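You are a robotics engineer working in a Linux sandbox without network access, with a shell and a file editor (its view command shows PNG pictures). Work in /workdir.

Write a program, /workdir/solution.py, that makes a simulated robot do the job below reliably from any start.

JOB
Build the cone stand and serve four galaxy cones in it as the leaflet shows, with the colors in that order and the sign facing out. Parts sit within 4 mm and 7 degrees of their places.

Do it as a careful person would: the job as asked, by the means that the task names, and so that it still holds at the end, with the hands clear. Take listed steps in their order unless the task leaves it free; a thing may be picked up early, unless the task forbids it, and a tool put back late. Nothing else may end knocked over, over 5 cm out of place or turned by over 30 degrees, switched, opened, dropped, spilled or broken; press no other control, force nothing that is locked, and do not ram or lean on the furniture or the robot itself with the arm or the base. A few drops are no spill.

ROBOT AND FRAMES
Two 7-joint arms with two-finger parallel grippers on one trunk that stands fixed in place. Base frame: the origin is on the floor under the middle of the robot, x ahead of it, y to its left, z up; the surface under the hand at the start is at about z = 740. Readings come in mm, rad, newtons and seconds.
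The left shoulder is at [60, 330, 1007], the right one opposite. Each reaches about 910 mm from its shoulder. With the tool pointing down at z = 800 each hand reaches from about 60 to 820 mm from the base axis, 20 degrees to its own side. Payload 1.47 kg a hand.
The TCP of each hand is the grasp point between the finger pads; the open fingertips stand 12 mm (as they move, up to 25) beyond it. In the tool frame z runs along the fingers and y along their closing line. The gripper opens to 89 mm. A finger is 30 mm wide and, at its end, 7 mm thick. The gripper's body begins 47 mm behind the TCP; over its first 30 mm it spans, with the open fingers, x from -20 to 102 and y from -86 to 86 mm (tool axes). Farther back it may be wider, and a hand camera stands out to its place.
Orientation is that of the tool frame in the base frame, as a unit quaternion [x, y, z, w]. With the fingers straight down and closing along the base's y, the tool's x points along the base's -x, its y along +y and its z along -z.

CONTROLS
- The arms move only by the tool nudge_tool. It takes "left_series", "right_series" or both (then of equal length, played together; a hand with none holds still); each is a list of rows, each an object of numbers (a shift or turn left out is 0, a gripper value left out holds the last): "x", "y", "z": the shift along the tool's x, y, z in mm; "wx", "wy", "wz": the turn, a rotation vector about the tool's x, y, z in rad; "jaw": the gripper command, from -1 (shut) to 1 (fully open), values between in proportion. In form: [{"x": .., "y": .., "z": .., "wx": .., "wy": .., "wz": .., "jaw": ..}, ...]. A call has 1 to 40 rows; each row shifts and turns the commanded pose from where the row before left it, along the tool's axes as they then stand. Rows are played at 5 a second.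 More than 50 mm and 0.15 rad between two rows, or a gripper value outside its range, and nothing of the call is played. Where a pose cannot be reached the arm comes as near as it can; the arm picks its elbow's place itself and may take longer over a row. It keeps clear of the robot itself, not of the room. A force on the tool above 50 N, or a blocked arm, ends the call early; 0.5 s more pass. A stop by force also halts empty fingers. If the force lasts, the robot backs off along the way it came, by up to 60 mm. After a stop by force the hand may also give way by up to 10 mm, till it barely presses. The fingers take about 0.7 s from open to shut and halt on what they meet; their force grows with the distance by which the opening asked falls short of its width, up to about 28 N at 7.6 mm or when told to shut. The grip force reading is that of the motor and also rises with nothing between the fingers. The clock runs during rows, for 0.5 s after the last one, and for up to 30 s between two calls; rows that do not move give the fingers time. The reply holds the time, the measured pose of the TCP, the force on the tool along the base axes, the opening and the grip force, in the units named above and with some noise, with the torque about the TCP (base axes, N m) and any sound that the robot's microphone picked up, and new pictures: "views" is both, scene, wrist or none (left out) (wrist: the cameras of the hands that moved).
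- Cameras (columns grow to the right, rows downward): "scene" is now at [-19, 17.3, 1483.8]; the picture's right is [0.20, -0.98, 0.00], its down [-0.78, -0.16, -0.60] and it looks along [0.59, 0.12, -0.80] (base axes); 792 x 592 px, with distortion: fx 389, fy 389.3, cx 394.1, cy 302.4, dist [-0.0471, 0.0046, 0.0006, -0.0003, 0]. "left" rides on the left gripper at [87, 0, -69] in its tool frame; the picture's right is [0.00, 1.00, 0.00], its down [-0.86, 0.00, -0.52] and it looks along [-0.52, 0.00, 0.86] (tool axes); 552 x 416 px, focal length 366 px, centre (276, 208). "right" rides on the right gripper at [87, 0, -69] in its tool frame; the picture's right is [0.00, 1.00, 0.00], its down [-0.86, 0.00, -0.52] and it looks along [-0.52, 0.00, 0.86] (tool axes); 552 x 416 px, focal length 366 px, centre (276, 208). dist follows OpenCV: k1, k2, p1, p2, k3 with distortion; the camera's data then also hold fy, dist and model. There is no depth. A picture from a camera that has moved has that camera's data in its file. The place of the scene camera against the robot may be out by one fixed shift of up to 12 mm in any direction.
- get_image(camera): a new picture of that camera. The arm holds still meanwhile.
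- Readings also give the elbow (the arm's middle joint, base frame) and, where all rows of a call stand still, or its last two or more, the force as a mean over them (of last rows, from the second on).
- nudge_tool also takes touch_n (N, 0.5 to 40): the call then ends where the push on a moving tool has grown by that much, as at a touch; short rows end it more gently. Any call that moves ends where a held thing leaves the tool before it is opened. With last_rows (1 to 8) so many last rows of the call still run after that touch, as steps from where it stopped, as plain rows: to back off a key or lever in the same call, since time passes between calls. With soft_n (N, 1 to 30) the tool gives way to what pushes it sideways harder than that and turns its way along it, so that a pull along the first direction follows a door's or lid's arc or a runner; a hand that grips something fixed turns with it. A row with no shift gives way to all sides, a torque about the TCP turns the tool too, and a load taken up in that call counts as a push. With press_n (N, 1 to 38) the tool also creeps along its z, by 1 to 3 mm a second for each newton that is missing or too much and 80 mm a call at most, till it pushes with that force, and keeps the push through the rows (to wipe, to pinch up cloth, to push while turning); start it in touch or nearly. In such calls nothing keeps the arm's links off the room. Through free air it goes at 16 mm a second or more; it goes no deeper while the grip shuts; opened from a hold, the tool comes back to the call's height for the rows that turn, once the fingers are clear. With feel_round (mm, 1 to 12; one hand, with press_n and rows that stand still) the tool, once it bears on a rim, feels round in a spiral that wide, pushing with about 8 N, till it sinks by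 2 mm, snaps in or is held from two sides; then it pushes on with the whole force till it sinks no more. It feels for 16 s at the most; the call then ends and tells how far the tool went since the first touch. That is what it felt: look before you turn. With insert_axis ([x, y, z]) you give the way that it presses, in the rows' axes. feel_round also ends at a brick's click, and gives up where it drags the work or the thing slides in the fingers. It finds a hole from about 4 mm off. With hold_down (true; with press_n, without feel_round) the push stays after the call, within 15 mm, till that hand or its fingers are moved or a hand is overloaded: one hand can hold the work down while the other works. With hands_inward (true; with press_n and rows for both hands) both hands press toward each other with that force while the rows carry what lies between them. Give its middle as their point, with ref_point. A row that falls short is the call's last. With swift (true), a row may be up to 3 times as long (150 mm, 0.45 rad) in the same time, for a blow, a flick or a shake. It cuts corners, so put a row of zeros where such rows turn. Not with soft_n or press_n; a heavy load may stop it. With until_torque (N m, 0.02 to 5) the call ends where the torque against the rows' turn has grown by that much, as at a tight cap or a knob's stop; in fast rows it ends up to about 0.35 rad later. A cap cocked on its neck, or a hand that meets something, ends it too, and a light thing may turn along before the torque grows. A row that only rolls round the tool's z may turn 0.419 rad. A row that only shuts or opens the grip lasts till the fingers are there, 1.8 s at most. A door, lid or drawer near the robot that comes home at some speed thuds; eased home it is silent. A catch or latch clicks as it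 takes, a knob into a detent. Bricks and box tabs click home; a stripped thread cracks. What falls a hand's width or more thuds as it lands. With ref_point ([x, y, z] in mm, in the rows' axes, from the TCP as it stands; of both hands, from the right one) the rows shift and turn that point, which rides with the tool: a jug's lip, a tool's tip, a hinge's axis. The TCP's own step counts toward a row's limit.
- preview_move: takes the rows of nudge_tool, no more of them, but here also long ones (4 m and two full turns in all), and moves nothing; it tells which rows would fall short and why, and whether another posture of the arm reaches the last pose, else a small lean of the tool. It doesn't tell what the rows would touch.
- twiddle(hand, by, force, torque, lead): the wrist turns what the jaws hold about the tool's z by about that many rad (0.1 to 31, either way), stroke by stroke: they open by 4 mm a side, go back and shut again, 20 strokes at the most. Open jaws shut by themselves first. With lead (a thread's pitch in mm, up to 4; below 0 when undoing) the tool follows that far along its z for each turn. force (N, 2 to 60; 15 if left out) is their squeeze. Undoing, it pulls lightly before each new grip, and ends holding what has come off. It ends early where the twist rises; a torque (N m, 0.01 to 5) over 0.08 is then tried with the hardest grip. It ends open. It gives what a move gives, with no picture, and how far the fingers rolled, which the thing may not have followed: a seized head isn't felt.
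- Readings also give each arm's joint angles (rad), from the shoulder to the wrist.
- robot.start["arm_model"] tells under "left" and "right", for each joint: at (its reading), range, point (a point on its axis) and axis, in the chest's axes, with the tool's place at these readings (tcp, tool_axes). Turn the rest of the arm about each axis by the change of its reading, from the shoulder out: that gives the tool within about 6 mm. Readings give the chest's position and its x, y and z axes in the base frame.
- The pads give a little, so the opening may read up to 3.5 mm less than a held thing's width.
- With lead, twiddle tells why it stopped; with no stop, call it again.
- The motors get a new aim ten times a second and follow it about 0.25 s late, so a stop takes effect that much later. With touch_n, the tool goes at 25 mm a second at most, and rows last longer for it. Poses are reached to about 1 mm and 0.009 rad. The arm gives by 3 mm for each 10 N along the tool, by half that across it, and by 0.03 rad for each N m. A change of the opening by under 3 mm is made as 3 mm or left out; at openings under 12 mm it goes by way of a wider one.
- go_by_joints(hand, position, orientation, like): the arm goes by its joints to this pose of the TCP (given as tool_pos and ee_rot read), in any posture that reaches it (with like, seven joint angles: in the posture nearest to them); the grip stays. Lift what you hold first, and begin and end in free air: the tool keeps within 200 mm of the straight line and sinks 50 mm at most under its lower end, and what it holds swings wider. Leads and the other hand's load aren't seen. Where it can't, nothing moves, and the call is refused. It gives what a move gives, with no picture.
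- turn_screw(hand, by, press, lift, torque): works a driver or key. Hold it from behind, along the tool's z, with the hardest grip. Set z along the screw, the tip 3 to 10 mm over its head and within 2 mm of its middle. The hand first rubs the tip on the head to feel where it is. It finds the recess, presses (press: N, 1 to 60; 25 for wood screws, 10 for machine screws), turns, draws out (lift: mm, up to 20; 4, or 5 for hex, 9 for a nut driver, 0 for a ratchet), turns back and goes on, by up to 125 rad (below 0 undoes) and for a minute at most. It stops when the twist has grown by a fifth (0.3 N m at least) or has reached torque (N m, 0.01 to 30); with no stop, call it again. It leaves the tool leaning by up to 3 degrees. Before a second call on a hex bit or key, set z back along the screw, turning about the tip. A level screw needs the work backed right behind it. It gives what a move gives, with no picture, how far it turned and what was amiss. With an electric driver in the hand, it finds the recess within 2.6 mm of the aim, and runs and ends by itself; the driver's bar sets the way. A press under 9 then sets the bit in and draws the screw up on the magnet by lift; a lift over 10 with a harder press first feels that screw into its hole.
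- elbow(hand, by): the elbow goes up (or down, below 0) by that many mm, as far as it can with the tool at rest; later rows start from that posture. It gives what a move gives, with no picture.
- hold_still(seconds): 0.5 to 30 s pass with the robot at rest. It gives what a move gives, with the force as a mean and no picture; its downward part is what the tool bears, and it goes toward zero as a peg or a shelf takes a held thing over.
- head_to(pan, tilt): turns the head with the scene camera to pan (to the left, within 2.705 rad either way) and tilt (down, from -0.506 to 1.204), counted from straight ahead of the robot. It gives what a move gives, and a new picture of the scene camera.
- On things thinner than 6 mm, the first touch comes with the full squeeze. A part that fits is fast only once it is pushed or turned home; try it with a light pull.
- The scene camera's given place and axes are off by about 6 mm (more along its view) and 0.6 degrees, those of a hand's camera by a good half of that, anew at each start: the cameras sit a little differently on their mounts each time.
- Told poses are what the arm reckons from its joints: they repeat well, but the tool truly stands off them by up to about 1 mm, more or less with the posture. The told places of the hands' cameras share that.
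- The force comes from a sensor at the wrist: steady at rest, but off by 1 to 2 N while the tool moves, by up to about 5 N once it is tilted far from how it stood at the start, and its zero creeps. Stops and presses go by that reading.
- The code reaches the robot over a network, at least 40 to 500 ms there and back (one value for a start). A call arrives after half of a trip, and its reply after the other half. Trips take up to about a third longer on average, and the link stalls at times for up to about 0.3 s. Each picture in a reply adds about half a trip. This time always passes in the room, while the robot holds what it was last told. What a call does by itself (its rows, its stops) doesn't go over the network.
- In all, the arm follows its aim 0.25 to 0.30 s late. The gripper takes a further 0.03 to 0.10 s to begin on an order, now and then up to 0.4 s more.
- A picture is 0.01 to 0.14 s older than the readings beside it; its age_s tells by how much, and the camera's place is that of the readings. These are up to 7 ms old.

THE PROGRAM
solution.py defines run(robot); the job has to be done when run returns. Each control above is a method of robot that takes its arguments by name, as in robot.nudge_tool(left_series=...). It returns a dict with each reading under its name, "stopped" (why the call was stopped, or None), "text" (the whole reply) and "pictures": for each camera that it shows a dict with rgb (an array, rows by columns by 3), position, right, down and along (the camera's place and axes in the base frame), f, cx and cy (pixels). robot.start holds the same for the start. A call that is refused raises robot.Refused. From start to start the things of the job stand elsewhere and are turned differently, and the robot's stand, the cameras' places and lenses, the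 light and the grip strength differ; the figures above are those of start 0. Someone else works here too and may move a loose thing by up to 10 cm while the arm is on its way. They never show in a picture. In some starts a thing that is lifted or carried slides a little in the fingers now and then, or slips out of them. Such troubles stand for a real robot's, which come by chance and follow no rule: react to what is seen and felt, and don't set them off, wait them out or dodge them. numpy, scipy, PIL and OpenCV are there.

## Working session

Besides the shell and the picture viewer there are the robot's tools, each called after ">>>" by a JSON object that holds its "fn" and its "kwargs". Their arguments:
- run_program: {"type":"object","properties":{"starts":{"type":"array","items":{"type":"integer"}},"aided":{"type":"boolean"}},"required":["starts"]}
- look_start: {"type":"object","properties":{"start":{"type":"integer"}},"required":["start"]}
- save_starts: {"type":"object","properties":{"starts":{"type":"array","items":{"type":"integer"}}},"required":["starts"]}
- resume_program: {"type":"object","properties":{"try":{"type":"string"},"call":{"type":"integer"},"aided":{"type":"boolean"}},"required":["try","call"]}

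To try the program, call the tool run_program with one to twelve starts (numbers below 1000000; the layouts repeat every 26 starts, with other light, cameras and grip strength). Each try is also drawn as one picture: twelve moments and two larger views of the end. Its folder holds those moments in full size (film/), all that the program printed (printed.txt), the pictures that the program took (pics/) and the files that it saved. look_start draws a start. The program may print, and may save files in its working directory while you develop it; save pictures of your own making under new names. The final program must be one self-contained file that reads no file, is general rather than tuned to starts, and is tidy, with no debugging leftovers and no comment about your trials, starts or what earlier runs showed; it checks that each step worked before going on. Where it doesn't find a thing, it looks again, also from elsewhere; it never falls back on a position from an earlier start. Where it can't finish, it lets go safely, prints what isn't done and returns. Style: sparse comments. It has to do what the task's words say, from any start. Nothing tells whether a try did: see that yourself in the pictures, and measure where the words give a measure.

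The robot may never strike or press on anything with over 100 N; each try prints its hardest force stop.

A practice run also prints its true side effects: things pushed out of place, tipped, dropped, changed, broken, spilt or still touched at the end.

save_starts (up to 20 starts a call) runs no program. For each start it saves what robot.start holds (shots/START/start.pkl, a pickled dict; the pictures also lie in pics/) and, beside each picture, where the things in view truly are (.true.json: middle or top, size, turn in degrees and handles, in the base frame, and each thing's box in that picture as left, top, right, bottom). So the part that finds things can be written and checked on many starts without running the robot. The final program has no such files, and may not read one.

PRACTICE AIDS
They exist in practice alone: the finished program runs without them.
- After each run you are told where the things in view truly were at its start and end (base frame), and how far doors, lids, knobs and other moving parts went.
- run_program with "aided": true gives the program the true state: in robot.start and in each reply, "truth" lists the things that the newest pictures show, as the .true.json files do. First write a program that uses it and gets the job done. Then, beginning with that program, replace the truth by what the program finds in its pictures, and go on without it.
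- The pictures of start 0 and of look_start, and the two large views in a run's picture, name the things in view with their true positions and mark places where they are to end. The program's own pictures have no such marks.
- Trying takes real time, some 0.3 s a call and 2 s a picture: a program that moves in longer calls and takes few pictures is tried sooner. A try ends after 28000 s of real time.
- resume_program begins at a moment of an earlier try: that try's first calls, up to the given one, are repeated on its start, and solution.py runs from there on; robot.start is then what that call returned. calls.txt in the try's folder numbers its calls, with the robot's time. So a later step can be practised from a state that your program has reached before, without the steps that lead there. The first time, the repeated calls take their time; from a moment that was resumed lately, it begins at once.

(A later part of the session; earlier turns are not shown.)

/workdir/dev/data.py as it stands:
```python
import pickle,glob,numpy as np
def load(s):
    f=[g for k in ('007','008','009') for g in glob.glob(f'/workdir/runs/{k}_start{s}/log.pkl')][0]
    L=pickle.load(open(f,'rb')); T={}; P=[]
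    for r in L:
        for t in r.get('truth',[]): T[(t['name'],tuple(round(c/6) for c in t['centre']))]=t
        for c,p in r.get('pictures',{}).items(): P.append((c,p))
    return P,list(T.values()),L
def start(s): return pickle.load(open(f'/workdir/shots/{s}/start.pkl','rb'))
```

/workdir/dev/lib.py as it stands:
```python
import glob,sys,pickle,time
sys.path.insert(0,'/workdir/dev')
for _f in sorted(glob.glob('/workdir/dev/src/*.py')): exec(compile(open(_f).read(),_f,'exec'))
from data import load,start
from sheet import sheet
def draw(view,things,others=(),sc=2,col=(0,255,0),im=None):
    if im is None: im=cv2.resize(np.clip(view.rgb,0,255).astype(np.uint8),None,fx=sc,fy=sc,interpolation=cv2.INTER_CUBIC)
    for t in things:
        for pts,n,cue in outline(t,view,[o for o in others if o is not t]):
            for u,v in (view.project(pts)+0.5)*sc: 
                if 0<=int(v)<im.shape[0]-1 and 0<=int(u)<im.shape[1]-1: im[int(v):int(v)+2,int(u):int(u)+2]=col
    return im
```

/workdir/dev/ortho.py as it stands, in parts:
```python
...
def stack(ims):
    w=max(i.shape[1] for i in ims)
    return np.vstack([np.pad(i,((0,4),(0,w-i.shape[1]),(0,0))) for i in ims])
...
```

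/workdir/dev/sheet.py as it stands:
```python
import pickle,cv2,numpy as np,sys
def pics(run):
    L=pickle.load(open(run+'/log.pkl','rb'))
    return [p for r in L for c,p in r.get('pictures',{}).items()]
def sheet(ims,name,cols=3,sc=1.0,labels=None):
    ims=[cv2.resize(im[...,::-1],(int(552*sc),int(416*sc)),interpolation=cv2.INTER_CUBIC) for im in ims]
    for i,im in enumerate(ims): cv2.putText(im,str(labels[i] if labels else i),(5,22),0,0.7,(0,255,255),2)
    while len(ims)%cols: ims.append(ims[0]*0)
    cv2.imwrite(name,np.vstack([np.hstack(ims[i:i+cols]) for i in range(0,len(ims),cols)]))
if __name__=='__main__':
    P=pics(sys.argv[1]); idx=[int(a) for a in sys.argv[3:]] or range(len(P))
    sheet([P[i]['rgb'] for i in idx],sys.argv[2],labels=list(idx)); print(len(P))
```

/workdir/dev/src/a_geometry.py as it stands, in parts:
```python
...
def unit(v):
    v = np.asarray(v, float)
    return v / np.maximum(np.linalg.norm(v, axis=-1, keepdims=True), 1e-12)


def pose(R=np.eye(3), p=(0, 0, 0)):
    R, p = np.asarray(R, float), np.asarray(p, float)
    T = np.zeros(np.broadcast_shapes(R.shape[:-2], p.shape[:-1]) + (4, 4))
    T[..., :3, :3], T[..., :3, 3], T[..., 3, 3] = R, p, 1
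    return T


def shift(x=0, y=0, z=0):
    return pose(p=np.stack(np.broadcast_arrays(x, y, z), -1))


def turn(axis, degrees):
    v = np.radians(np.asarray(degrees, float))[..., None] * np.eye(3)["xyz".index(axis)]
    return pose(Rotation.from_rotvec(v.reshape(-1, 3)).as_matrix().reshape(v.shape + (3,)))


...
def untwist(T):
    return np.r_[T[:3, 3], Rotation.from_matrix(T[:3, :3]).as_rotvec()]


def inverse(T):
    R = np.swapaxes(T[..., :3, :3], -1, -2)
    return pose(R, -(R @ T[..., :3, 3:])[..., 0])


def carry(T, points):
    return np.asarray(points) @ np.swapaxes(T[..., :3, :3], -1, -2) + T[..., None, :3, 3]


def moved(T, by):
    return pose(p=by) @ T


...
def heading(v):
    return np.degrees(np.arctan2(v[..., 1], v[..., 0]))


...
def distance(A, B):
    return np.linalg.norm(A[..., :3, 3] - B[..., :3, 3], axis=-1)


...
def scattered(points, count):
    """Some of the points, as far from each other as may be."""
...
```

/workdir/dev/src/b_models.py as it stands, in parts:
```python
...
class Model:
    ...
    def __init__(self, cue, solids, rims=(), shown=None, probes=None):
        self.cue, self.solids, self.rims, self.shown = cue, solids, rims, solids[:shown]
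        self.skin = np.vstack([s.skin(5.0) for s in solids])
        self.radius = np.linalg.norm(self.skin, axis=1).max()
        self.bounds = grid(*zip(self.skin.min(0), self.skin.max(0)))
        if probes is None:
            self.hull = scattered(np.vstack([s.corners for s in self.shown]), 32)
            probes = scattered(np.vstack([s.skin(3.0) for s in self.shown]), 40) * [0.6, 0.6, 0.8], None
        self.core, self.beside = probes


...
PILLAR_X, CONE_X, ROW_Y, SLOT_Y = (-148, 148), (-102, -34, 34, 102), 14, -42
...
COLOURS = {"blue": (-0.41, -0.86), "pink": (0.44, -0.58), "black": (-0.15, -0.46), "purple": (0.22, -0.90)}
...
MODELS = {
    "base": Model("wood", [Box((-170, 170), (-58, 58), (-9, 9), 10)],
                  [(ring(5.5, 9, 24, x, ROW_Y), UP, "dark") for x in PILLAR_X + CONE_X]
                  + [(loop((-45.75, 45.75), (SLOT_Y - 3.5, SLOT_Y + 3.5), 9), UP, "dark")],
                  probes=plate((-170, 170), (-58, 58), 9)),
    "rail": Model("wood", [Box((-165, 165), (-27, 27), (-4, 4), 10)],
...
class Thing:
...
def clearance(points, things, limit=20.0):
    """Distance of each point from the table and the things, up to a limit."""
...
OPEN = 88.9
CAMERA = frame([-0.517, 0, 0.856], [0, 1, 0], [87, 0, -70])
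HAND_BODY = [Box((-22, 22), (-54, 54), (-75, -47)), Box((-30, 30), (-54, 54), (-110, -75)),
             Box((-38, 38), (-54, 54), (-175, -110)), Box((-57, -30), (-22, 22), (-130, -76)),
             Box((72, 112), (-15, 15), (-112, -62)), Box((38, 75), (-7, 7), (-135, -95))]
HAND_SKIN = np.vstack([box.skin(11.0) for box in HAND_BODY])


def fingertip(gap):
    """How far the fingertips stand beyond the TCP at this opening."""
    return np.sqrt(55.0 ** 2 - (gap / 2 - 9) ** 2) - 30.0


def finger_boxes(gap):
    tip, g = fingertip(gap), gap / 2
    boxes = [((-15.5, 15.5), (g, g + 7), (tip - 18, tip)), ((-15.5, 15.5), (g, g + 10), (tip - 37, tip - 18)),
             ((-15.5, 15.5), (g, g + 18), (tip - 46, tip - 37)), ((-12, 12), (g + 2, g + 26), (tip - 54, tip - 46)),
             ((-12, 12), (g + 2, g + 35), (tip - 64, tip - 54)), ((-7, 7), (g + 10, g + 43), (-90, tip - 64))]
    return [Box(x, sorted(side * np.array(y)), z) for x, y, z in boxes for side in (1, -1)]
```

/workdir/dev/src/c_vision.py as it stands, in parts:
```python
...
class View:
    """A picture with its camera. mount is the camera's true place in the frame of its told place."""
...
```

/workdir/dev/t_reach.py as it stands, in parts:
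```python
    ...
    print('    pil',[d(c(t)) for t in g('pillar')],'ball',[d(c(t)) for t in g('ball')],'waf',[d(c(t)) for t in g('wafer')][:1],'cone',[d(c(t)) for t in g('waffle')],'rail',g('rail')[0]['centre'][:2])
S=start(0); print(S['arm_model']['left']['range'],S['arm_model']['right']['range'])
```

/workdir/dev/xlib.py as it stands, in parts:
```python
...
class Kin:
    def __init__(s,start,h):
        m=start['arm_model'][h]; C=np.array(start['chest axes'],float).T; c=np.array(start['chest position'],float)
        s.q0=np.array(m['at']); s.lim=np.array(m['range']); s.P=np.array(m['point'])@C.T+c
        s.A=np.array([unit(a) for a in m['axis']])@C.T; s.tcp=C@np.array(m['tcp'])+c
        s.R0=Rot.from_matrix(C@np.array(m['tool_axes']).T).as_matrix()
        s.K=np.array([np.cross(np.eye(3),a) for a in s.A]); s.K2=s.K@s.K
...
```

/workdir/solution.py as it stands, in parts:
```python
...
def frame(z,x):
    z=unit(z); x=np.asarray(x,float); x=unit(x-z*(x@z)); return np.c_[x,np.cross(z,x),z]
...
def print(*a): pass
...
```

View /workdir/view/a.png

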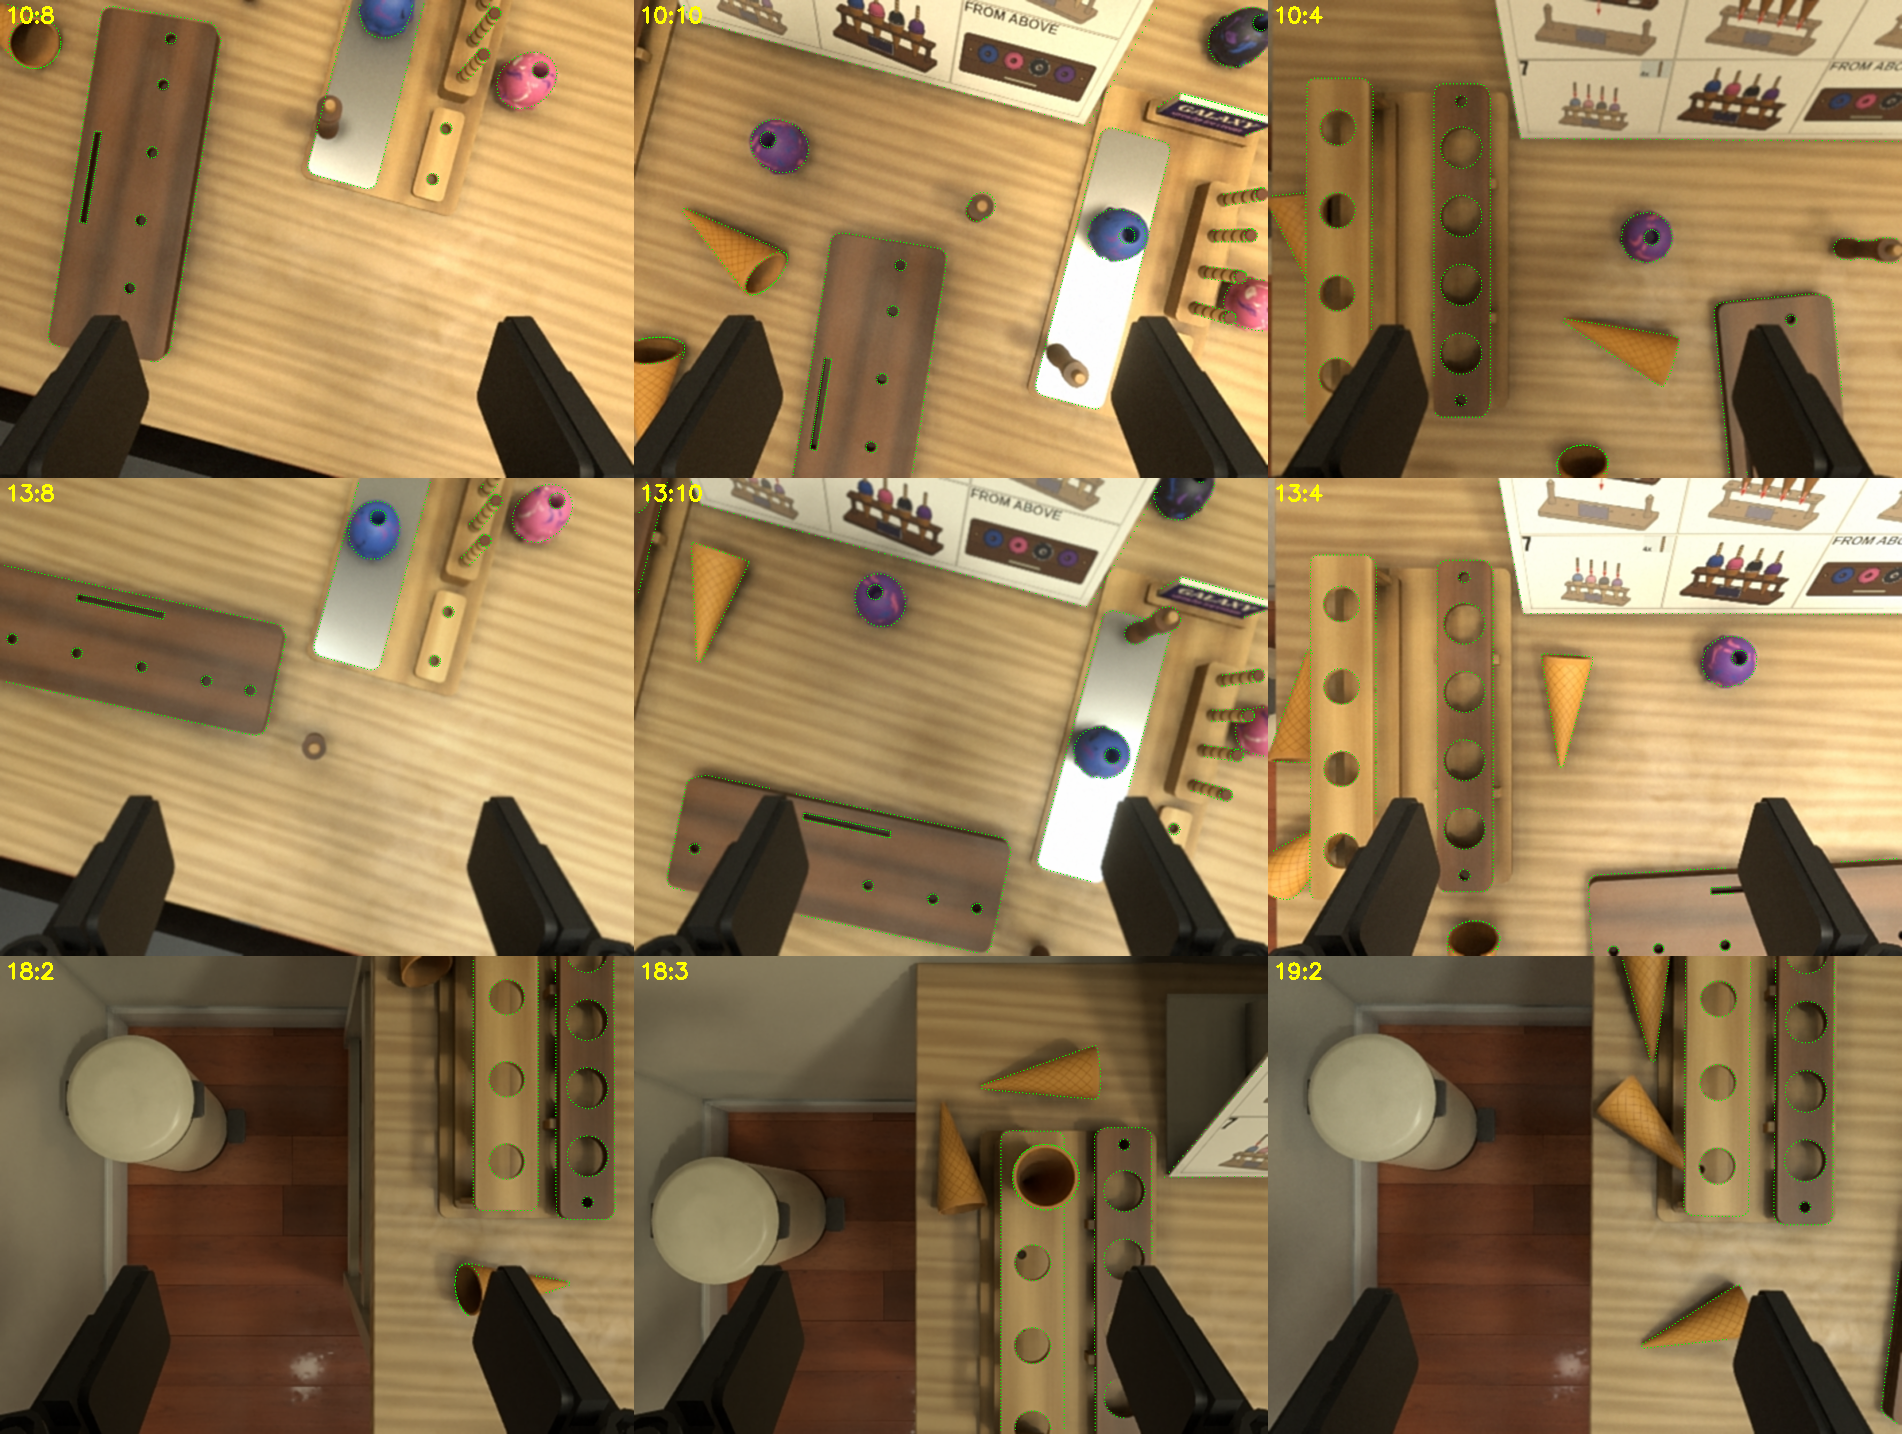

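```bash
cd /workdir/dev; python3 - <<'E'
p='/workdir/dev/src/b_models.py'; s=open(p).read()
s=s.replace('''HAND_SKIN = np.vstack([box.skin(11.0) for box in HAND_BODY])
''','')
s+='''

def outer_skin(boxes, step):
    points = np.vstack([box.skin(step) for box in boxes])
    points = points[np.min([box.gap(points) for box in boxes], 0) > -1e-6]
    return points[np.unique((points / (0.45 * step)).round(), axis=0, return_index=True)[1]]


BODY_SKIN = outer_skin(HAND_BODY, 19.0)
FINGER_SKIN = np.vstack([outer_skin(finger_boxes(0)[0:4:2], 9.5), outer_skin(finger_boxes(0)[4::2], 16.0)])
FINGER_SKIN[:, 2] -= fingertip(0)
SKIN_MARGIN = np.r_[np.tile(np.where(FINGER_SKIN[:, 2] < -38, 2.0, 0.0), 2), np.full(len(BODY_SKIN), 5.0)]


def hand_skin(gap):
    """Points on the gripper in the tool frame, for one opening or many."""
    gap = np.asarray(gap, float)[..., None]
    finger = FINGER_SKIN + np.stack([0 * gap, gap / 2, fingertip(gap)], -1)
    body = np.broadcast_to(BODY_SKIN, gap.shape[:-1] + BODY_SKIN.shape)
    return np.concatenate([finger, finger * [1, -1, 1], body], -2)


def hand_room(T, gap, things, limit=15.0):
    return (clearance(carry(T, hand_skin(gap)), things, limit + 5) - SKIN_MARGIN).min(-1)
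'''
open(p,'w').write(s)
E
cat > src/e_arm.py <<'E'


# ---------------------------------------------------------------- the arms

class Linkage:
    """One arm's kinematics."""

    STRETCH, WRIST_BACK, WRIST_SIDE = 646.5, 247.0, 76.0

    def __init__(self, start, side):
        model, chest = start["arm_model"][side], pose(np.transpose(start["chest axes"]), start["chest position"])
        self.zero, self.low, self.high = np.array(model["at"]), *(np.array(model["range"]).T + [[0.06], [-0.06]])
        self.low[3], self.low[5], self.high[5] = 0.5, -0.9, 2.3
        self.points, self.axes = carry(chest, model["point"]), unit(model["axis"]) @ chest[:3, :3].T
        self.tool = chest @ pose(Rotation.from_matrix(np.transpose(model["tool_axes"])).as_matrix(), model["tcp"])
        self.cross = np.array([np.cross(np.eye(3), axis) for axis in self.axes])
        self.shoulder = np.r_[self.points[0, :2], self.points[1, 2]]

    def forward(self, q):
        """The tool's poses, and a point on and the direction of each joint's axis."""
        d = (np.atleast_2d(q) - self.zero)[:, :, None, None]
        turns = np.eye(3) + np.sin(d) * self.cross + (1 - np.cos(d)) * (self.cross @ self.cross)
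        R, t, points, axes = np.tile(np.eye(3), (len(d), 1, 1)), 0, [], []
        for j in range(7):
            points.append(R @ self.points[j] + t)
            axes.append(R @ self.axes[j])
            R = R @ turns[:, j]
            t = points[-1] - R @ self.points[j]
        return pose(R, t) @ self.tool, np.stack(points, 1), np.stack(axes, 1)

    def spare(self, T):
        """How much farther the arm could stretch at these poses."""
        z = T[..., :3, 2]
        d = T[..., :3, 3] - self.WRIST_BACK * z - self.shoulder
        along = (d * z).sum(-1)
        return self.STRETCH - np.hypot(along, np.linalg.norm(d - along[..., None] * z, axis=-1) - self.WRIST_SIDE)

    def solve(self, T, seed=None):
        """Joint angles for the poses with the elbow up, and whether they reach them."""
        T = T.reshape(-1, 4, 4)
        if seed is None:
            q = np.tile([0, 0.3, 0, 1.4, 0, 1.2, 0], (len(T), 1))
            q[:, 0] = np.radians(heading(T[:, :3, 3] - self.WRIST_BACK * T[:, :3, 2] - self.shoulder))
            q[:, 0] *= np.sign(self.axes[0, 2])
        else:
            q = np.array(np.broadcast_to(seed, (len(T), 7)))
        for i in range(30):
            now, points, axes = self.forward(q)
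            if i == 0:
                x = T[:, :3, 0]
                q[:, 6] += np.arctan2((np.cross(now[:, :3, 0], x) * axes[:, 6]).sum(1), (now[:, :3, 0] * x).sum(1))
                continue
            spin = Rotation.from_matrix(T[:, :3, :3] @ np.swapaxes(now[:, :3, :3], 1, 2)).as_rotvec()
            miss = np.c_[T[:, :3, 3] - now[:, :3, 3], 250 * spin]
            size = np.linalg.norm(miss, axis=1)
            Jt = np.concatenate([np.cross(axes, now[:, None, :3, 3] - points), 250 * axes], 2)
            J = np.swapaxes(Jt, 1, 2)
            ease = -q * [0, 0, 0.3, 0, 0.05, 0, 0] * (i < 20)
            wanted = miss * np.minimum(1, 120 / (size[:, None] + 1e-9)) - (J @ ease[..., None])[..., 0]
            damping = np.eye(6) * (20 + 15 * size[:, None, None])
            q = q + ease + (Jt @ np.linalg.solve(J @ Jt + damping, wanted[..., None]))[..., 0]
            q[:, :6] = np.clip(q[:, :6], self.low[:6], self.high[:6])
        q[:, 6] = (q[:, 6] + np.pi) % (2 * np.pi) - np.pi
        return q, (size < 1.0) & (np.abs(q[:, 6]) < self.high[6])

    def balls(self, q):
        """Centres and radii of balls that fill the arm from the upper arm to the gripper."""
        T, points, axes = self.forward(q)
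        flange, neck = (T[:, :3, 3] - back * T[:, :3, 2] for back in (180, self.WRIST_BACK))
        elbow = points[:, 3] - axes[:, 3] * ((points[:, 3] - points[:, 2]) * axes[:, 3]).sum(1)[:, None]
        wrist = points[:, 5] - axes[:, 5] * ((points[:, 5] - neck) * axes[:, 5]).sum(1)[:, None]
        spans = [(flange, neck, 3, 44), (neck, wrist, 3, 58), (wrist, elbow, 7, 66), (elbow, self.shoulder, 3, 70)]
        centres = [a + (b - a) * i / count for a, b, count, _ in spans for i in range(count)]
        return np.stack(centres, 1), np.array([radius for *_, count, radius in spans for _ in range(count)])

    def room(self, q, things):
        centres, radii = self.balls(q)
        return (clearance(centres, things, 90.0) - radii).min(1)
E
cat > src/f_grips.py <<'E'


# ---------------------------------------------------------------- grips

class Grips:
    """The ways to hold a kind of thing: the tool's pose in the thing's frame, the width held and a cost."""

    def __init__(self, kind, contacts, pitches, depths, best_pitch, play, spins):
        model, rows = MODELS[kind], []
        skin = np.vstack([solid.skin(2.0) for solid in model.solids])
        for (x, z, fuss), pitch, depth, side in itertools.product(contacts, pitches, depths, (0, 180)[:1 + (not spins)]):
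            tip = turn("z", side) @ shift(x, 0, z) @ turn("y", -pitch) @ turn("x", 180) @ shift(z=depth)
            points = carry(inverse(tip), skin)
            width = 2 * np.abs(points[(np.abs(points[:, 0]) < 15) & (np.abs(points[:, 2] + 20) < 18.5), 1]).max()
            T = tip @ shift(z=-fingertip(width))
            if Thing(kind, np.eye(4)).gap(carry(T, hand_skin(width + 5))).min() > 0:
                rows.append((T, width, fuss + abs(pitch - best_pitch) / 30 + (depths[0] - depth) / 3))
        self.T, self.width, self.cost = map(np.array, zip(*rows))
        self.play = play
        self.spins = turn("z", np.arange(0, 360, spins or 360))


GRIPS = {
    "sign": Grips("sign", [(0, 14, 0), (-26, 14, 1), (26, 14, 1)], range(-60, 61, 15), (10,), 15, 16, 0),
    "pillar": Grips("pillar", [(0, 27, 0)], range(-60, 91, 15), (11, 6), 30, 20, 15),
    "rail": Grips("rail", [(0, 0, 0)], range(-30, 31, 15), (9,), 0, 16, 180),
    "cone": Grips("cone", [(0, 54, 0), (0, 25, 2), (0, 0, 3), (0, -25, 4)], range(-165, 166, 15), (11, 6), 45, 12, 10),
    "ball": Grips("ball", [(0, -10, 0)], range(-60, 61, 10), (7,), 20, 16, 15),
    "wafer": Grips("wafer", [(0, 25, 0)], range(-60, 91, 15), (10, 5), 30, 18, 15),
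}
GRIPS["pillar"].spins = np.concatenate([GRIPS["pillar"].spins, turn("x", 180) @ GRIPS["pillar"].spins])


def awkwardness(linkage, thing, things, rows=slice(None)):
    """The tool's poses for each grip and spin on a thing, and a cost for each, infinite where it can't be done."""
    grips = GRIPS[thing.kind]
    poses = thing.T @ grips.spins @ grips.T[:, None]
    cost = np.full(poses.shape[:2], np.inf)
    cost[rows] = 0
    spare = linkage.spare(poses)
    at = np.argwhere((cost == 0) & (spare > 0) & (poses[..., 2, 2] < 0.1))
    T, width = poses[tuple(at.T)], grips.width[at[:, 0]]
    room = np.full(len(at), 10.0)
    for gap, back, near in [(grips.play, 0, []), (grips.play, 0, things), (0, 0, things), (grips.play, 25, things),
                            (grips.play, 60, things)]:
        live = room > 1
        if live.any():
            room[live] = np.minimum(room[live], hand_room(T[live] @ shift(z=-back), width[live] + gap, near, 10))
    at, T, room = at[room > 1], T[room > 1], room[room > 1]
    cost[:] = np.inf
    if len(at):
        q, reached = linkage.solve(T)
        links = linkage.room(q, things)
        cost[tuple(at.T)] = np.where(reached & (links > 0), (10 - room) ** 2 / 14 + np.maximum(15 - links, 0) / 8
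                                     + 6 / (2 + spare[tuple(at.T)] / 4) + 0.12 * (q[:, [2, 4, 6]] ** 2).sum(1), np.inf)
    return poses, cost
E
cat > t_plan.py <<'E'
from lib import *
import multiprocessing as mp
def goals(base):
    B=base.T
    return {'sign':[B@shift(0,SLOT_Y,9-12+26)],'pillar':[B@shift(x,ROW_Y,42) for x in PILLAR_X],'rail':[B@shift(0,ROW_Y,79)],
      'cone':[B@shift(x,ROW_Y,56) for x in CONE_X],'ball':[B@shift(x,ROW_Y,126) for x in CONE_X],'wafer':[B@shift(x,ROW_Y,160) for x in CONE_X]}
def one(s):
    W=[Thing(*w) for w in pickle.load(open('worlds.pkl','rb'))[s]]; S=start(s); K={h:Linkage(S,h) for h in HANDS}
    base=[w for w in W if w.kind=='base'][0]; G=goals(base); out=f'{s}:'; t0=time.time()
    for kind in GRIPS:
        parts=[w for w in W if w.kind==kind]
        if kind=='ball': parts=[[w for w in parts if w.colour==c][0] for c in COLOURS]
        out+=f' {kind[:2]}'
        for p,g in zip(parts,G[kind]):
            O=[w for w in W if w is not p]; best=(np.inf,'X'); anyp=''
            for h in HANDS:
                _,c1=awkwardness(K[h],p,O); ok=np.isfinite(c1.min(1))
                if not ok.any(): continue
                anyp+=h[0]
                _,c2=awkwardness(K[h],p.at(g),O,ok); c=c1.min(1)+c2.min(1)+GRIPS[kind].cost
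                if c.min()<best[0]: best=(c.min(),h[0].upper())
            out+=f' {best[1]}{best[0]:.0f}' if np.isfinite(best[0]) else f' [{anyp}]'
            p.T=g
    return out+f' {time.time()-t0:.0f}s'
if __name__=='__main__':
    print({k:len(g.T) for k,g in GRIPS.items()},hand_skin(30).shape)
    for o in mp.Pool(2).imap(one,[int(a) for a in sys.argv[1:]] or range(26)): print(o)
E
export OMP_NUM_THREADS=1 OPENBLAS_NUM_THREADS=1; time python3 t_plan.py
```

```text
{'sign': 50, 'pillar': 22, 'rail': 5, 'cone': 158, 'ball': 13, 'wafer': 22} (654, 3)
0: si [] pi R0 R0 ra L4 co L8 L4 L2 L3 ba [r] [lr] [r] [] wa R0 R0 R0 R0 18s
1: si [] pi R0 L0 ra L5 co L3 L2 L3 [] ba [lr] [lr] [r] [lr] wa R0 R0 R0 R0 18s
2: si [] pi L0 L0 ra L4 co L2 L2 [l] L4 ba [lr] [lr] [lr] [r] wa R0 R0 R0 R0 22s
3: si [] pi L0 R0 ra L5 co [] L5 L2 L3 ba [lr] [lr] [lr] [lr] wa R0 R0 R0 R0 20s
4: si [] pi R0 R1 ra L4 co L2 L2 [] L3 ba [lr] [lr] [r] [lr] wa R0 R0 R0 R0 13s
5: si [] pi L0 R0 ra L5 co L2 L1 R2 [] ba [] [r] [lr] [r] wa R0 R0 R0 R0 15s
6: si [] pi L0 L0 ra L5 co L3 L2 L3 [] ba [lr] [lr] [lr] [lr] wa R0 R0 R0 R0 11s
7: si [] pi R0 R0 ra L5 co L3 L3 L2 L2 ba [r] [lr] [r] [] wa R0 R0 R0 R0 13s
8: si [] pi R0 L0 ra L4 co [] L2 [l] L3 ba [lr] [lr] [r] [] wa R0 R0 R0 R0 11s
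9: si [] pi R1 R1 ra L5 co [] L6 L1 L4 ba [lr] [lr] [lr] [lr] wa R1 R0 R0 R0 12s
10: si [] pi R0 [] ra L4 co L1 L5 L1 L10 ba [] [r] [] [lr] wa R0 R0 R0 R0 11s
11: si [] pi L0 L0 ra L5 co L1 [] L2 L2 ba [lr] [] [] [lr] wa L0 L1 R1 R0 13s
12: si [] pi R0 L0 ra L4 co L4 L10 L3 L6 ba [lr] [lr] [lr] [lr] wa R0 R0 R0 R0 16s
13: si [] pi R0 [] ra L4 co L6 L8 L2 L2 ba [lr] [r] [] [l] wa R0 R0 R0 R0 11s
14: si [] pi R2 R0 ra L4 co L7 L2 L3 L1 ba [lr] [lr] [lr] [lr] wa R1 R0 R0 R0 16s
15: si [] pi L0 R4 ra L5 co L1 L2 L4 R1 ba [lr] [lr] [r] [] wa R1 R0 R0 R0 12s
16: si [] pi L0 L0 ra L5 co L3 L3 L2 L3 ba [lr] [lr] [] [l] wa R0 R0 R0 R0 15s
17: si [] pi [] R0 ra L4 co L1 [] L12 [] ba [lr] [lr] [lr] [lr] wa L1 R1 R0 R0 10s
18: si [] pi R0 R0 ra L5 co [] L1 L0 ba [lr] [lr] [r] L0 wa R0 R0 R0 R0 10s
19: si R4 pi L0 R0 ra L4 co L1 [] L5 ba [lr] [lr] [lr] R1 wa R0 R0 R0 R0 11s
20: si [] pi L0 L0 ra L5 co L4 L9 L2 [] ba [lr] [lr] [] [lr] wa R0 R0 R0 R0 12s
21: si [] pi L0 R0 ra L5 co L2 L6 R2 L3 ba [lr] [lr] [] [lr] wa L1 R1 R0 R0 10s
22: si R3 pi L0 R0 ra L5 co L1 L9 [] [l] ba [] [lr] [r] [lr] wa L1 R1 R0 R0 9s
23: si [] pi L10 R0 ra L4 co L1 L2 L3 [l] ba [lr] [lr] [r] [lr] wa L1 R1 R0 R0 12s
24: si [] pi L0 L0 ra L5 co L1 L2 L5 L4 ba [r] [lr] [r] [lr] wa L1 R0 R0 R0 13s
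25: si [] pi L0 L0 ra L4 co L3 L6 L2 L1 ba [lr] [] [l] [r] wa L0 L0 R1 R1 11s
real	2m56.233s
user	4m54.368s
sys	0m44.376s
```

```bash
cd /workdir/dev; cat >> src/e_arm.py <<'E'


class Trouble(Exception):
    """Something didn't go as planned; the step is to be looked at and tried again."""


def between(A, B, step=10.0, degrees=5.0):
    """Poses along the straight way from A to B, without A."""
    d = Rotation.from_matrix(A[:3, :3].T @ B[:3, :3]).as_rotvec()
    count = int(max(1, np.ceil(distance(A, B) / step), np.ceil(np.degrees(np.linalg.norm(d)) / degrees)))
    t = np.arange(1, count + 1)[:, None] / count
    return pose(A[:3, :3] @ Rotation.from_rotvec(d * t).as_matrix(), A[:3, 3] + (B - A)[:3, 3] * t)


class Arm(Linkage):
    def __init__(self, robot, side, readings):
        super().__init__(robot.start, side)
        self.robot, self.side, self.readings = robot, side, readings
        self.mount = np.eye(4)
        self.load = None

    def read(self, name):
        return np.array(self.readings[f"{self.side}_{name}"], float)

    @property
    def T(self):
        return pose(Rotation.from_quat(self.read("ee_rot")).as_matrix(), self.read("tool_pos"))

    @property
    def q(self):
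        return self.read("joint angles")

    @property
    def gap(self):
        return float(self.read("finger_gap"))

    def call(self, control, **arguments):
        """Runs a control and returns why it was stopped, if it was."""
        try:
            reply = getattr(self.robot, control)(**arguments)
        except self.robot.Refused as refusal:
            raise Trouble(f"{control} was refused: {refusal}")
        self.readings.update(reply)
        return reply["stopped"]

    def play(self, rows, **options):
        for i in range(0, len(rows), 40):
            stopped = self.call("nudge_tool", **{f"{self.side}_series": rows[i:i + 40]}, **options)
            if stopped:
                return stopped

    def follow(self, poses, **options):
        steps = [untwist(inverse(a) @ b) for a, b in zip([self.T, *poses], poses)]
        return self.play([dict(zip(("x", "y", "z", "wx", "wy", "wz"), step.tolist())) for step in steps], **options)

    def slide(self, T, step=10.0, **options):
        return self.follow(between(self.T, T, step, min(step / 2, 7)), **options)

    def reach(self, T, step=10.0, **options):
        """A straight move that ends within a fraction of a millimetre."""
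        for _ in range(3):
            stopped = self.slide(T, step, **options)
            if stopped:
                raise Trouble(f"the {self.side} hand was stopped: {stopped}")
            if distance(self.T, T) < 0.35 and np.linalg.norm(untwist(inverse(self.T) @ T)[3:]) < 0.005:
                break
        if distance(self.T, T) > 2.5:
            raise Trouble(f"the {self.side} hand fell short by {distance(self.T, T):.0f} mm")

    def open_to(self, gap):
        self.play([{"jaw": float(np.clip(2 * gap / OPEN - 1, -1, 1))}, {}, {}])

    def look(self):
        self.call("hold_still", seconds=0.5)
        return View(self.robot.get_image(camera=self.side)["pictures"][self.side], self.mount, self.gap)

    def path_room(self, q, things, gap, load):
        """The room round the hand, the arm and the load at each of these postures."""
        T = self.forward(q)[0]
        room = np.minimum(hand_room(T, gap, things), self.room(q, things) + 10)
        if load is not None:
            room = np.minimum(room, clearance(carry(T @ load.T, load.model.shell), things).min(1))
        return room

    def raised(self, q, level, pull):
        """The posture with the tool turned as in q, but at least this high and nearer to the shoulder."""
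        T = self.forward(q)[0][0]
        inward = unit((self.shoulder - T[:3, 3]) * [1, 1, 0])
        for extra in range(0, 200, 10):
            high = moved(T, UP * max(0, level - T[2, 3]) + inward * (pull + extra))
            if self.spare(high) > min(self.spare(T), 15) - 1:
                break
        return self.solve(high, q)[0][0]

    def route(self, start, goal, things, gap, load):
        """Postures along a clear way from one posture to another, or None."""
        for level, pull in [(0, 0), (900, 0), (970, 0), (970, 70), (1050, 0), (1050, 80), (1130, 0), (1130, 150)]:
            corners = [start, self.raised(start, level, pull), self.raised(goal, level, pull), goal]
            path = np.vstack([start] + [np.linspace(a, b, 2 + int(np.abs((b - a) * [5, 5, 4, 4, 2, 2, 1]).sum() * 6))[1:]
                                        for a, b in zip(corners, corners[1:])])
            room, T = self.path_room(path, things, gap, load), self.forward(path)[0]
            needed = np.minimum(room[0] + distance(T, T[0]) / 10, room[-1] + distance(T, T[-1]) / 10) - 2
            if (room >= np.minimum(needed, 14)).all():
                return path
        return None

    def travel(self, T, things, q=None):
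        """Takes the hand to a pose by a clear way."""
        q = self.solve(T)[0][0] if q is None else q
        path = self.route(self.q, q, things, self.gap, self.load)
        if path is None:
            raise Trouble(f"no clear way for the {self.side} hand")
        poses, rows = self.forward(path)[0], [self.T]
        for here, after in zip(poses, [*poses[1:], None]):
            if after is None or len(between(rows[-1], after, 36, 7.5)) > 1:
                rows.extend(between(rows[-1], T if after is None else here, 36, 7.5))
        stopped = self.follow(rows[1:])
        if stopped:
            raise Trouble(f"the {self.side} hand was stopped: {stopped}")
        self.reach(T)

    def swing(self, T):
        """Goes by the joints to a pose high above the table, in the usual posture."""
        self.call("go_by_joints", hand=self.side, position=T[:3, 3].tolist(), like=self.solve(T)[0][0].tolist(),
                  orientation=Rotation.from_matrix(T[:3, :3]).as_quat().tolist())
E
python3 - <<'E'
p='/workdir/dev/src/b_models.py'; s=open(p).read()
s=s.replace('''        self.bounds =''','''        self.shell = scattered(self.skin, 160)
        self.bounds =''')
open(p,'w').write(s)
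E
cat > build.py <<'E'
import glob,sys
src=''.join(open(f).read().rstrip('\n')+'\n' if i==0 else '\n\n'+open(f).read().strip('\n')+'\n' for i,f in enumerate(sorted(glob.glob('/workdir/dev/src/*.py'))))
for extra in sys.argv[1:]: src+='\n\n'+open('/workdir/dev/'+extra).read()
open('/workdir/solution.py','w').write(src)
E
cat > x1.py <<'E'
import pickle
def tool(az,tilt,roll=0,p=(0,0,0)): return shift(*p)@turn('z',az)@turn('y',-tilt)@turn('x',180)@turn('z',roll)
class Rec:
    def __init__(s,r): s.r=r; s.start=r.start; s.Refused=r.Refused; s.log=[]
    def __getattr__(s,n):
        def f(**k):
            x=getattr(s.r,n)(**k); s.log.append(x); return x
        return f
def truth(robot,name,near):
    T=robot.get_image(camera='scene')['truth']
    c=[t for t in T if name in t['name']]; t=min(c,key=lambda t:np.linalg.norm(np.array(t['centre'])-near))
    return t['centre'],t['yaw'],t['tilt']
def run(robot):
    robot=Rec(robot); rd=dict(robot.start); A={h:Arm(robot,h,rd) for h in HANDS}; L,R=A['left'],A['right']
    try: exp(robot,L,R,rd)
    finally: pickle.dump(robot.log,open('log.pkl','wb'))
def rep(a,txt=''): print(txt,a.side,a.T[:3,3].round(1),'q',a.q.round(2),'gap',a.gap,'F',a.read('force'),'t',a.readings['clock'])
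def exp(robot,L,R,rd):
    L.swing(tool(60,0,0,(280,620,1100))); R.swing(tool(-50,0,0,(300,-600,1100)))
    W=[Thing(*w) for w in pickle.load(open('/workdir/dev/worlds.pkl','rb'))[17]]
    g=lambda k:[w for w in W if w.kind==k]
    oth=lambda t:[w for w in W if w is not t]
    # ball: look from the side
    b=[w for w in g('ball') if w.colour=='pink'][0]; b.T=shift(427,-208,762.5)
    R.open_to(75); T=tool(10,0,0,b.p+[0,0,-10+fingertip(54)-9]); R.travel(T@shift(z=-80),W); rep(R,'pre'); print(R.solve(R.T)[0].round(2))
    R.look(); R.reach(T); R.open_to(0); rep(R,'grip'); R.look()
    R.reach(shift(z=60)@R.T); R.load=b.at(inverse(T)@b.T)
    R.travel(tool(0,0,0,(400,-60,1000)),oth(b)); rep(R); R.look()
    for d,dz in ((150,-15),(150,-90),(150,60)):
        C=frame([0,-d,-dz-10],[-1,0,0],[400,-60+d,1000+dz]); C=C@turn('z',0)
        for r in (0,180):
            T2=C@turn('z',r)@inverse(CAMERA); q,ok=L.solve(T2)
            if ok[0] and T2[2,2]<0.3 and r==0 or r==180: break
        print(r,ok,q.round(2),T2[:3,2].round(2))
        try: L.travel(T2,W); rep(L); L.look()
        except Trouble as e: print(e)
    print(truth(robot,'pink',[400,-60,1000]))
    L.travel(tool(60,0,0,(280,620,1100)),W)
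    R.travel(shift(z=40)@T,oth(b)); R.reach(shift(z=1)@T); R.open_to(75); R.load=None; R.reach(shift(z=90)@T)
    # sign with a misaligned grip
    print(truth(robot,'sign',[0,0,0]))
    P=np.array([835,-116,790.]); R.open_to(30)
    for tilt in range(0,30):
        T=shift(*P)@turn('z',3)@turn('y',-tilt)@turn('x',-25)@turn('x',180)@turn('z',90)@shift(z=4-fingertip(6))
        T=max((shift(*P)@turn('z',3)@turn('y',-tilt)@turn('x',b_)@turn('x',180)@turn('z',-90)@shift(z=4-fingertip(6)) for b_ in range(-40,41,5)),key=R.spare)
        if R.spare(T)>0: break
    print('tilt',tilt,T[:3,2].round(2))
    R.travel(T@shift(z=-70),W); rep(R,'pre'); print(R.solve(R.T)[0].round(2)); R.look(); R.reach(T); rep(R,'at'); R.look()
    R.open_to(0); rep(R,'grip'); print(R.read('torque')); R.look(); print(truth(robot,'sign',[0,0,0]),truth(robot,'wafer',[0,0,0]))
    for i in range(4):
        R.slide(moved(R.T,(UP*0.5-T[:3,2]*0.5)*6),2); rep(R,'lift'); print(truth(robot,'sign',[0,0,0]),truth(robot,'wafer',[0,0,0]))
    R.look()
E
python3 build.py x1.py; python3 -c "
import time;t=time.time()
exec(open('/workdir/solution.py').read());print(time.time()-t)"
```

```text
2.1612813472747803
```

>>> {"fn": "run_program", "kwargs": {"starts": [17], "aided": true}}

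```text
start 17: the program ran to its end; ended at 105 s after 90 calls; force stops 0; side effects: cone sign is still touched; picture: runs/010_start17/film.png
truly, at the start (base frame, mm): cone stand base middle [591.0, 206.0, 749.0], turned -86.0 degrees; galaxy sign middle [835.0, -116.0, 772.0], turned -87.0 degrees; stand pillar middle [464.0, 154.0, 782.0], turned -39.0 degrees; stand pillar middle [488.0, -23.0, 751.0], turned -108.0 degrees; holed rail middle [651.0, 471.0, 764.0], turned 0.0 degrees; waffle cone middle [605.0, 634.0, 754.0], turned 91.0 degrees; blue ice cream ball middle [613.0, -22.0, 767.0], turned 107.0 degrees; wafer roll middle [656.0, -158.0, 783.0], turned -87.0 degrees; waffle cone middle [345.0, 349.0, 754.0], turned 17.0 degrees; pink ice cream ball middle [427.0, -208.0, 762.0], turned -59.0 degrees; wafer roll middle [692.0, -156.0, 783.0], turned -87.0 degrees; waffle cone middle [875.0, 642.0, 754.0], turned 36.0 degrees; black ice cream ball middle [461.0, -69.0, 762.0], turned 147.0 degrees; wafer roll middle [728.0, -155.0, 783.0], turned -87.0 degrees; waffle cone middle [889.0, 482.0, 754.0], turned -57.0 degrees; purple ice cream ball middle [461.0, 64.0, 762.0], turned -149.0 degrees
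truly, at the end (base frame, mm): cone stand base middle [591.0, 206.0, 749.0], turned -86.0 degrees; galaxy sign middle [837.0, -120.0, 796.0], turned -87.0 degrees; stand pillar middle [464.0, 154.0, 782.0], turned -39.0 degrees; stand pillar middle [488.0, -23.0, 751.0], turned -108.0 degrees; holed rail middle [651.0, 471.0, 764.0], turned 0.0 degrees; waffle cone middle [605.0, 634.0, 754.0], turned 91.0 degrees; blue ice cream ball middle [615.0, -23.0, 767.0], turned 110.0 degrees; wafer roll middle [666.0, -159.0, 783.0], turned -87.0 degrees; waffle cone middle [345.0, 349.0, 754.0], turned 17.0 degrees; pink ice cream ball middle [428.0, -207.0, 762.0], turned -59.0 degrees; wafer roll middle [702.0, -157.0, 783.0], turned -86.0 degrees; waffle cone middle [875.0, 642.0, 754.0], turned 36.0 degrees; black ice cream ball middle [461.0, -69.0, 762.0], turned 147.0 degrees; wafer roll middle [738.0, -155.0, 783.0], turned -87.0 degrees; waffle cone middle [889.0, 482.0, 754.0], turned -57.0 degrees; purple ice cream ball middle [461.0, 64.0, 762.0], turned -149.0 degrees
pre right [ 427.5 -207.9  845.3] q [-0.21 -0.09  0.53  2.51  0.07  0.7   0.1 ] gap 74.9 F [0.3 0.2 0. ] t 15.4
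[[ 0.32 -0.08  0.    2.52 -0.    0.7   0.15]]
grip right [ 426.8 -208.3  765.4] q [-0.18  0.17  0.48  2.55 -0.19  0.45  0.29] gap 53.5 F [ 0.4  0.1 -0.1] t 22.5
 right [ 399.   -59.4 1000.2] q [-0.13 -0.2   0.75  2.09  0.14  1.19  0.55] gap 53.5 F [ 0.5 -0.1 -0.4] t 31.6
180 [ True] [[ 0.52 -0.25 -0.03  2.42  1.35  0.9   1.17]] [-0.   -0.87 -0.49]
 left [ 400.1  -13.9 1027.1] q [-0.2  -0.3   0.61  2.41  1.46  1.09  1.14] gap 88.8 F [-0.2  0.6  0.5] t 40.7
180 [ True] [[ 0.27 -0.03 -0.03  2.55  1.73  1.39  0.61]] [-0.   -1.   -0.05]
 left [400.5  15.4 993. ] q [-0.24 -0.04  0.48  2.56  1.74  1.4   0.62] gap 88.8 F [-0.4  0.2  0.7] t 45.9
0 [ True] [[ 0.31  0.12 -0.1   2.55  1.81  1.58 -2.68]] [ 0.   -0.99  0.11]
 left [401.3  10.7 980.3] q [-0.2   0.14  0.41  2.54  1.78  1.52 -2.69] gap 88.8 F [-0.2  0.5  0.7] t 56.0
([400.0, -59.0, 997.0], -69.0, 1)
([835.0, -116.0, 772.0], -87.0, 0)
tilt 17 [ 0.26  0.36 -0.9 ]
pre right [ 811.1 -147.9  871.1] q [-0.17  1.1   0.7   0.93 -0.35  0.92 -1.41] gap 29.5 F [0.5 0.1 0.1] t 87.0
[[ 0.13  1.    0.06  0.93  0.34  0.91 -1.69]]
at right [ 829.5 -123.2  807.9] q [-0.02  1.33  0.65  0.64 -0.36  0.93 -1.44] gap 29.5 F [0.4 0.2 0.2] t 91.8
grip right [ 829.4 -123.1  807.7] q [-0.01  1.34  0.65  0.61 -0.35  0.95 -1.44] gap 6.5 F [-0.1  0.   0.2] t 95.1
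[-0.06  0.23  0.08]
([839.0, -116.0, 773.0], -87.0, 15) ([665.0, -159.0, 783.0], -86.0, 0)
lift right [ 828.7 -123.2  813.7] q [-0.03  1.31  0.65  0.66 -0.36  0.93 -1.43] gap 6.0 F [0.7 0.1 0.1] t 98.6
([839.0, -116.0, 778.0], -87.0, 17) ([666.0, -159.0, 783.0], -87.0, 0)
lift right [ 827.8 -124.9  818.6] q [-0.04  1.29  0.65  0.68 -0.35  0.93 -1.43] gap 6.0 F [0.3 0.3 0.1] t 100.1
([838.0, -118.0, 784.0], -87.0, 17) ([666.0, -159.0, 783.0], -87.0, 0)
lift right [ 827.2 -125.7  825. ] q [-0.04  1.28  0.66  0.7  -0.35  0.94 -1.43] gap 6.0 F [0.5 0.1 0. ] t 101.5
([838.0, -118.0, 790.0], -87.0, 17) ([666.0, -159.0, 783.0], -87.0, 0)
lift right [ 826.4 -126.9  830.5] q [-0.05  1.26  0.66  0.71 -0.35  0.94 -1.42] gap 6.0 F [0.4 0.3 0.2] t 103.7
([837.0, -120.0, 795.0], -87.0, 17) ([666.0, -159.0, 783.0], -87.0, 0)
```

```bash
cd /workdir/dev; python3 - <<'E'
from sheet import *
L=pickle.load(open('/workdir/runs/010_start17/log.pkl','rb'))
P=[p for r in L for c,p in r.get('pictures',{}).items() if c!='scene']; print(len(P))
sheet([p['rgb'] for p in P],'/workdir/view/b.png',cols=4,sc=0.85)
for r in L[:6]:
    print(np.round(r['left_joint angles'],2),np.round(r['right_joint angles'],2),r['clock'])
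print(L[5]['text'])
E
```

```text
10
[-0.88 -0.38 -0.04  2.04 -0.01  1.48  0.14] [ 1.44 -0.48 -0.83  2.02 -0.35  1.47 -2.44] 4.0
[-0.88 -0.38 -0.04  2.04 -0.01  1.48  0.14] [-0.81 -0.39 -0.02  2.04 -0.01  1.49  0.04] 7.5
[-0.88 -0.38 -0.04  2.04 -0.01  1.48  0.14] [-0.81 -0.39 -0.02  2.04 -0.01  1.49  0.04] 8.9
[-0.88 -0.38 -0.04  2.04 -0.01  1.48  0.14] [-0.21 -0.09  0.53  2.51  0.07  0.71  0.1 ] 13.0
[-0.87 -0.38 -0.04  2.04 -0.01  1.48  0.14] [-0.21 -0.09  0.53  2.51  0.07  0.7   0.09] 13.8
[-0.87 -0.38 -0.04  2.04 -0.01  1.48  0.14] [-0.21 -0.09  0.53  2.52  0.07  0.7   0.1 ] 14.6
clock: 14.6
left_tool_pos: [280.3, 619.7, 1100.3]
left_ee_rot: [0.866, 0.499, 0.001, -0.001]
left_force: [0.1, 0.0, 0.2]
left_torque: [0.01, 0.01, 0.01]
left_finger_gap: 88.8
left_grip_force: 0.0
left_joint angles: [-0.874, -0.382, -0.037, 2.037, -0.014, 1.485, 0.138]
left_elbow: [19.9, 285.1, 1298.0]
right_tool_pos: [426.2, -208.2, 845.0]
right_ee_rot: [0.996, 0.085, 0.001, 0.0]
right_force: [0.4, 0.3, 0.1]
right_torque: [-0.06, 0.06, -0.01]
right_finger_gap: 74.9
right_grip_force: 0.1
right_joint angles: [-0.209, -0.091, 0.532, 2.517, 0.072, 0.702, 0.096]
right_elbow: [83.9, -307.9, 1302.7]
right joints allow a turn about the tool's z of: [2.967, -3.142]
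chest position: [0.2, 0.1, 1006.9]
chest axes: [[1.0, 0.0, 0.0], [0.0, 1.0, 0.0], [0.0, 0.0, 1.0]]
head pan, tilt: [0.237, 0.944]
```

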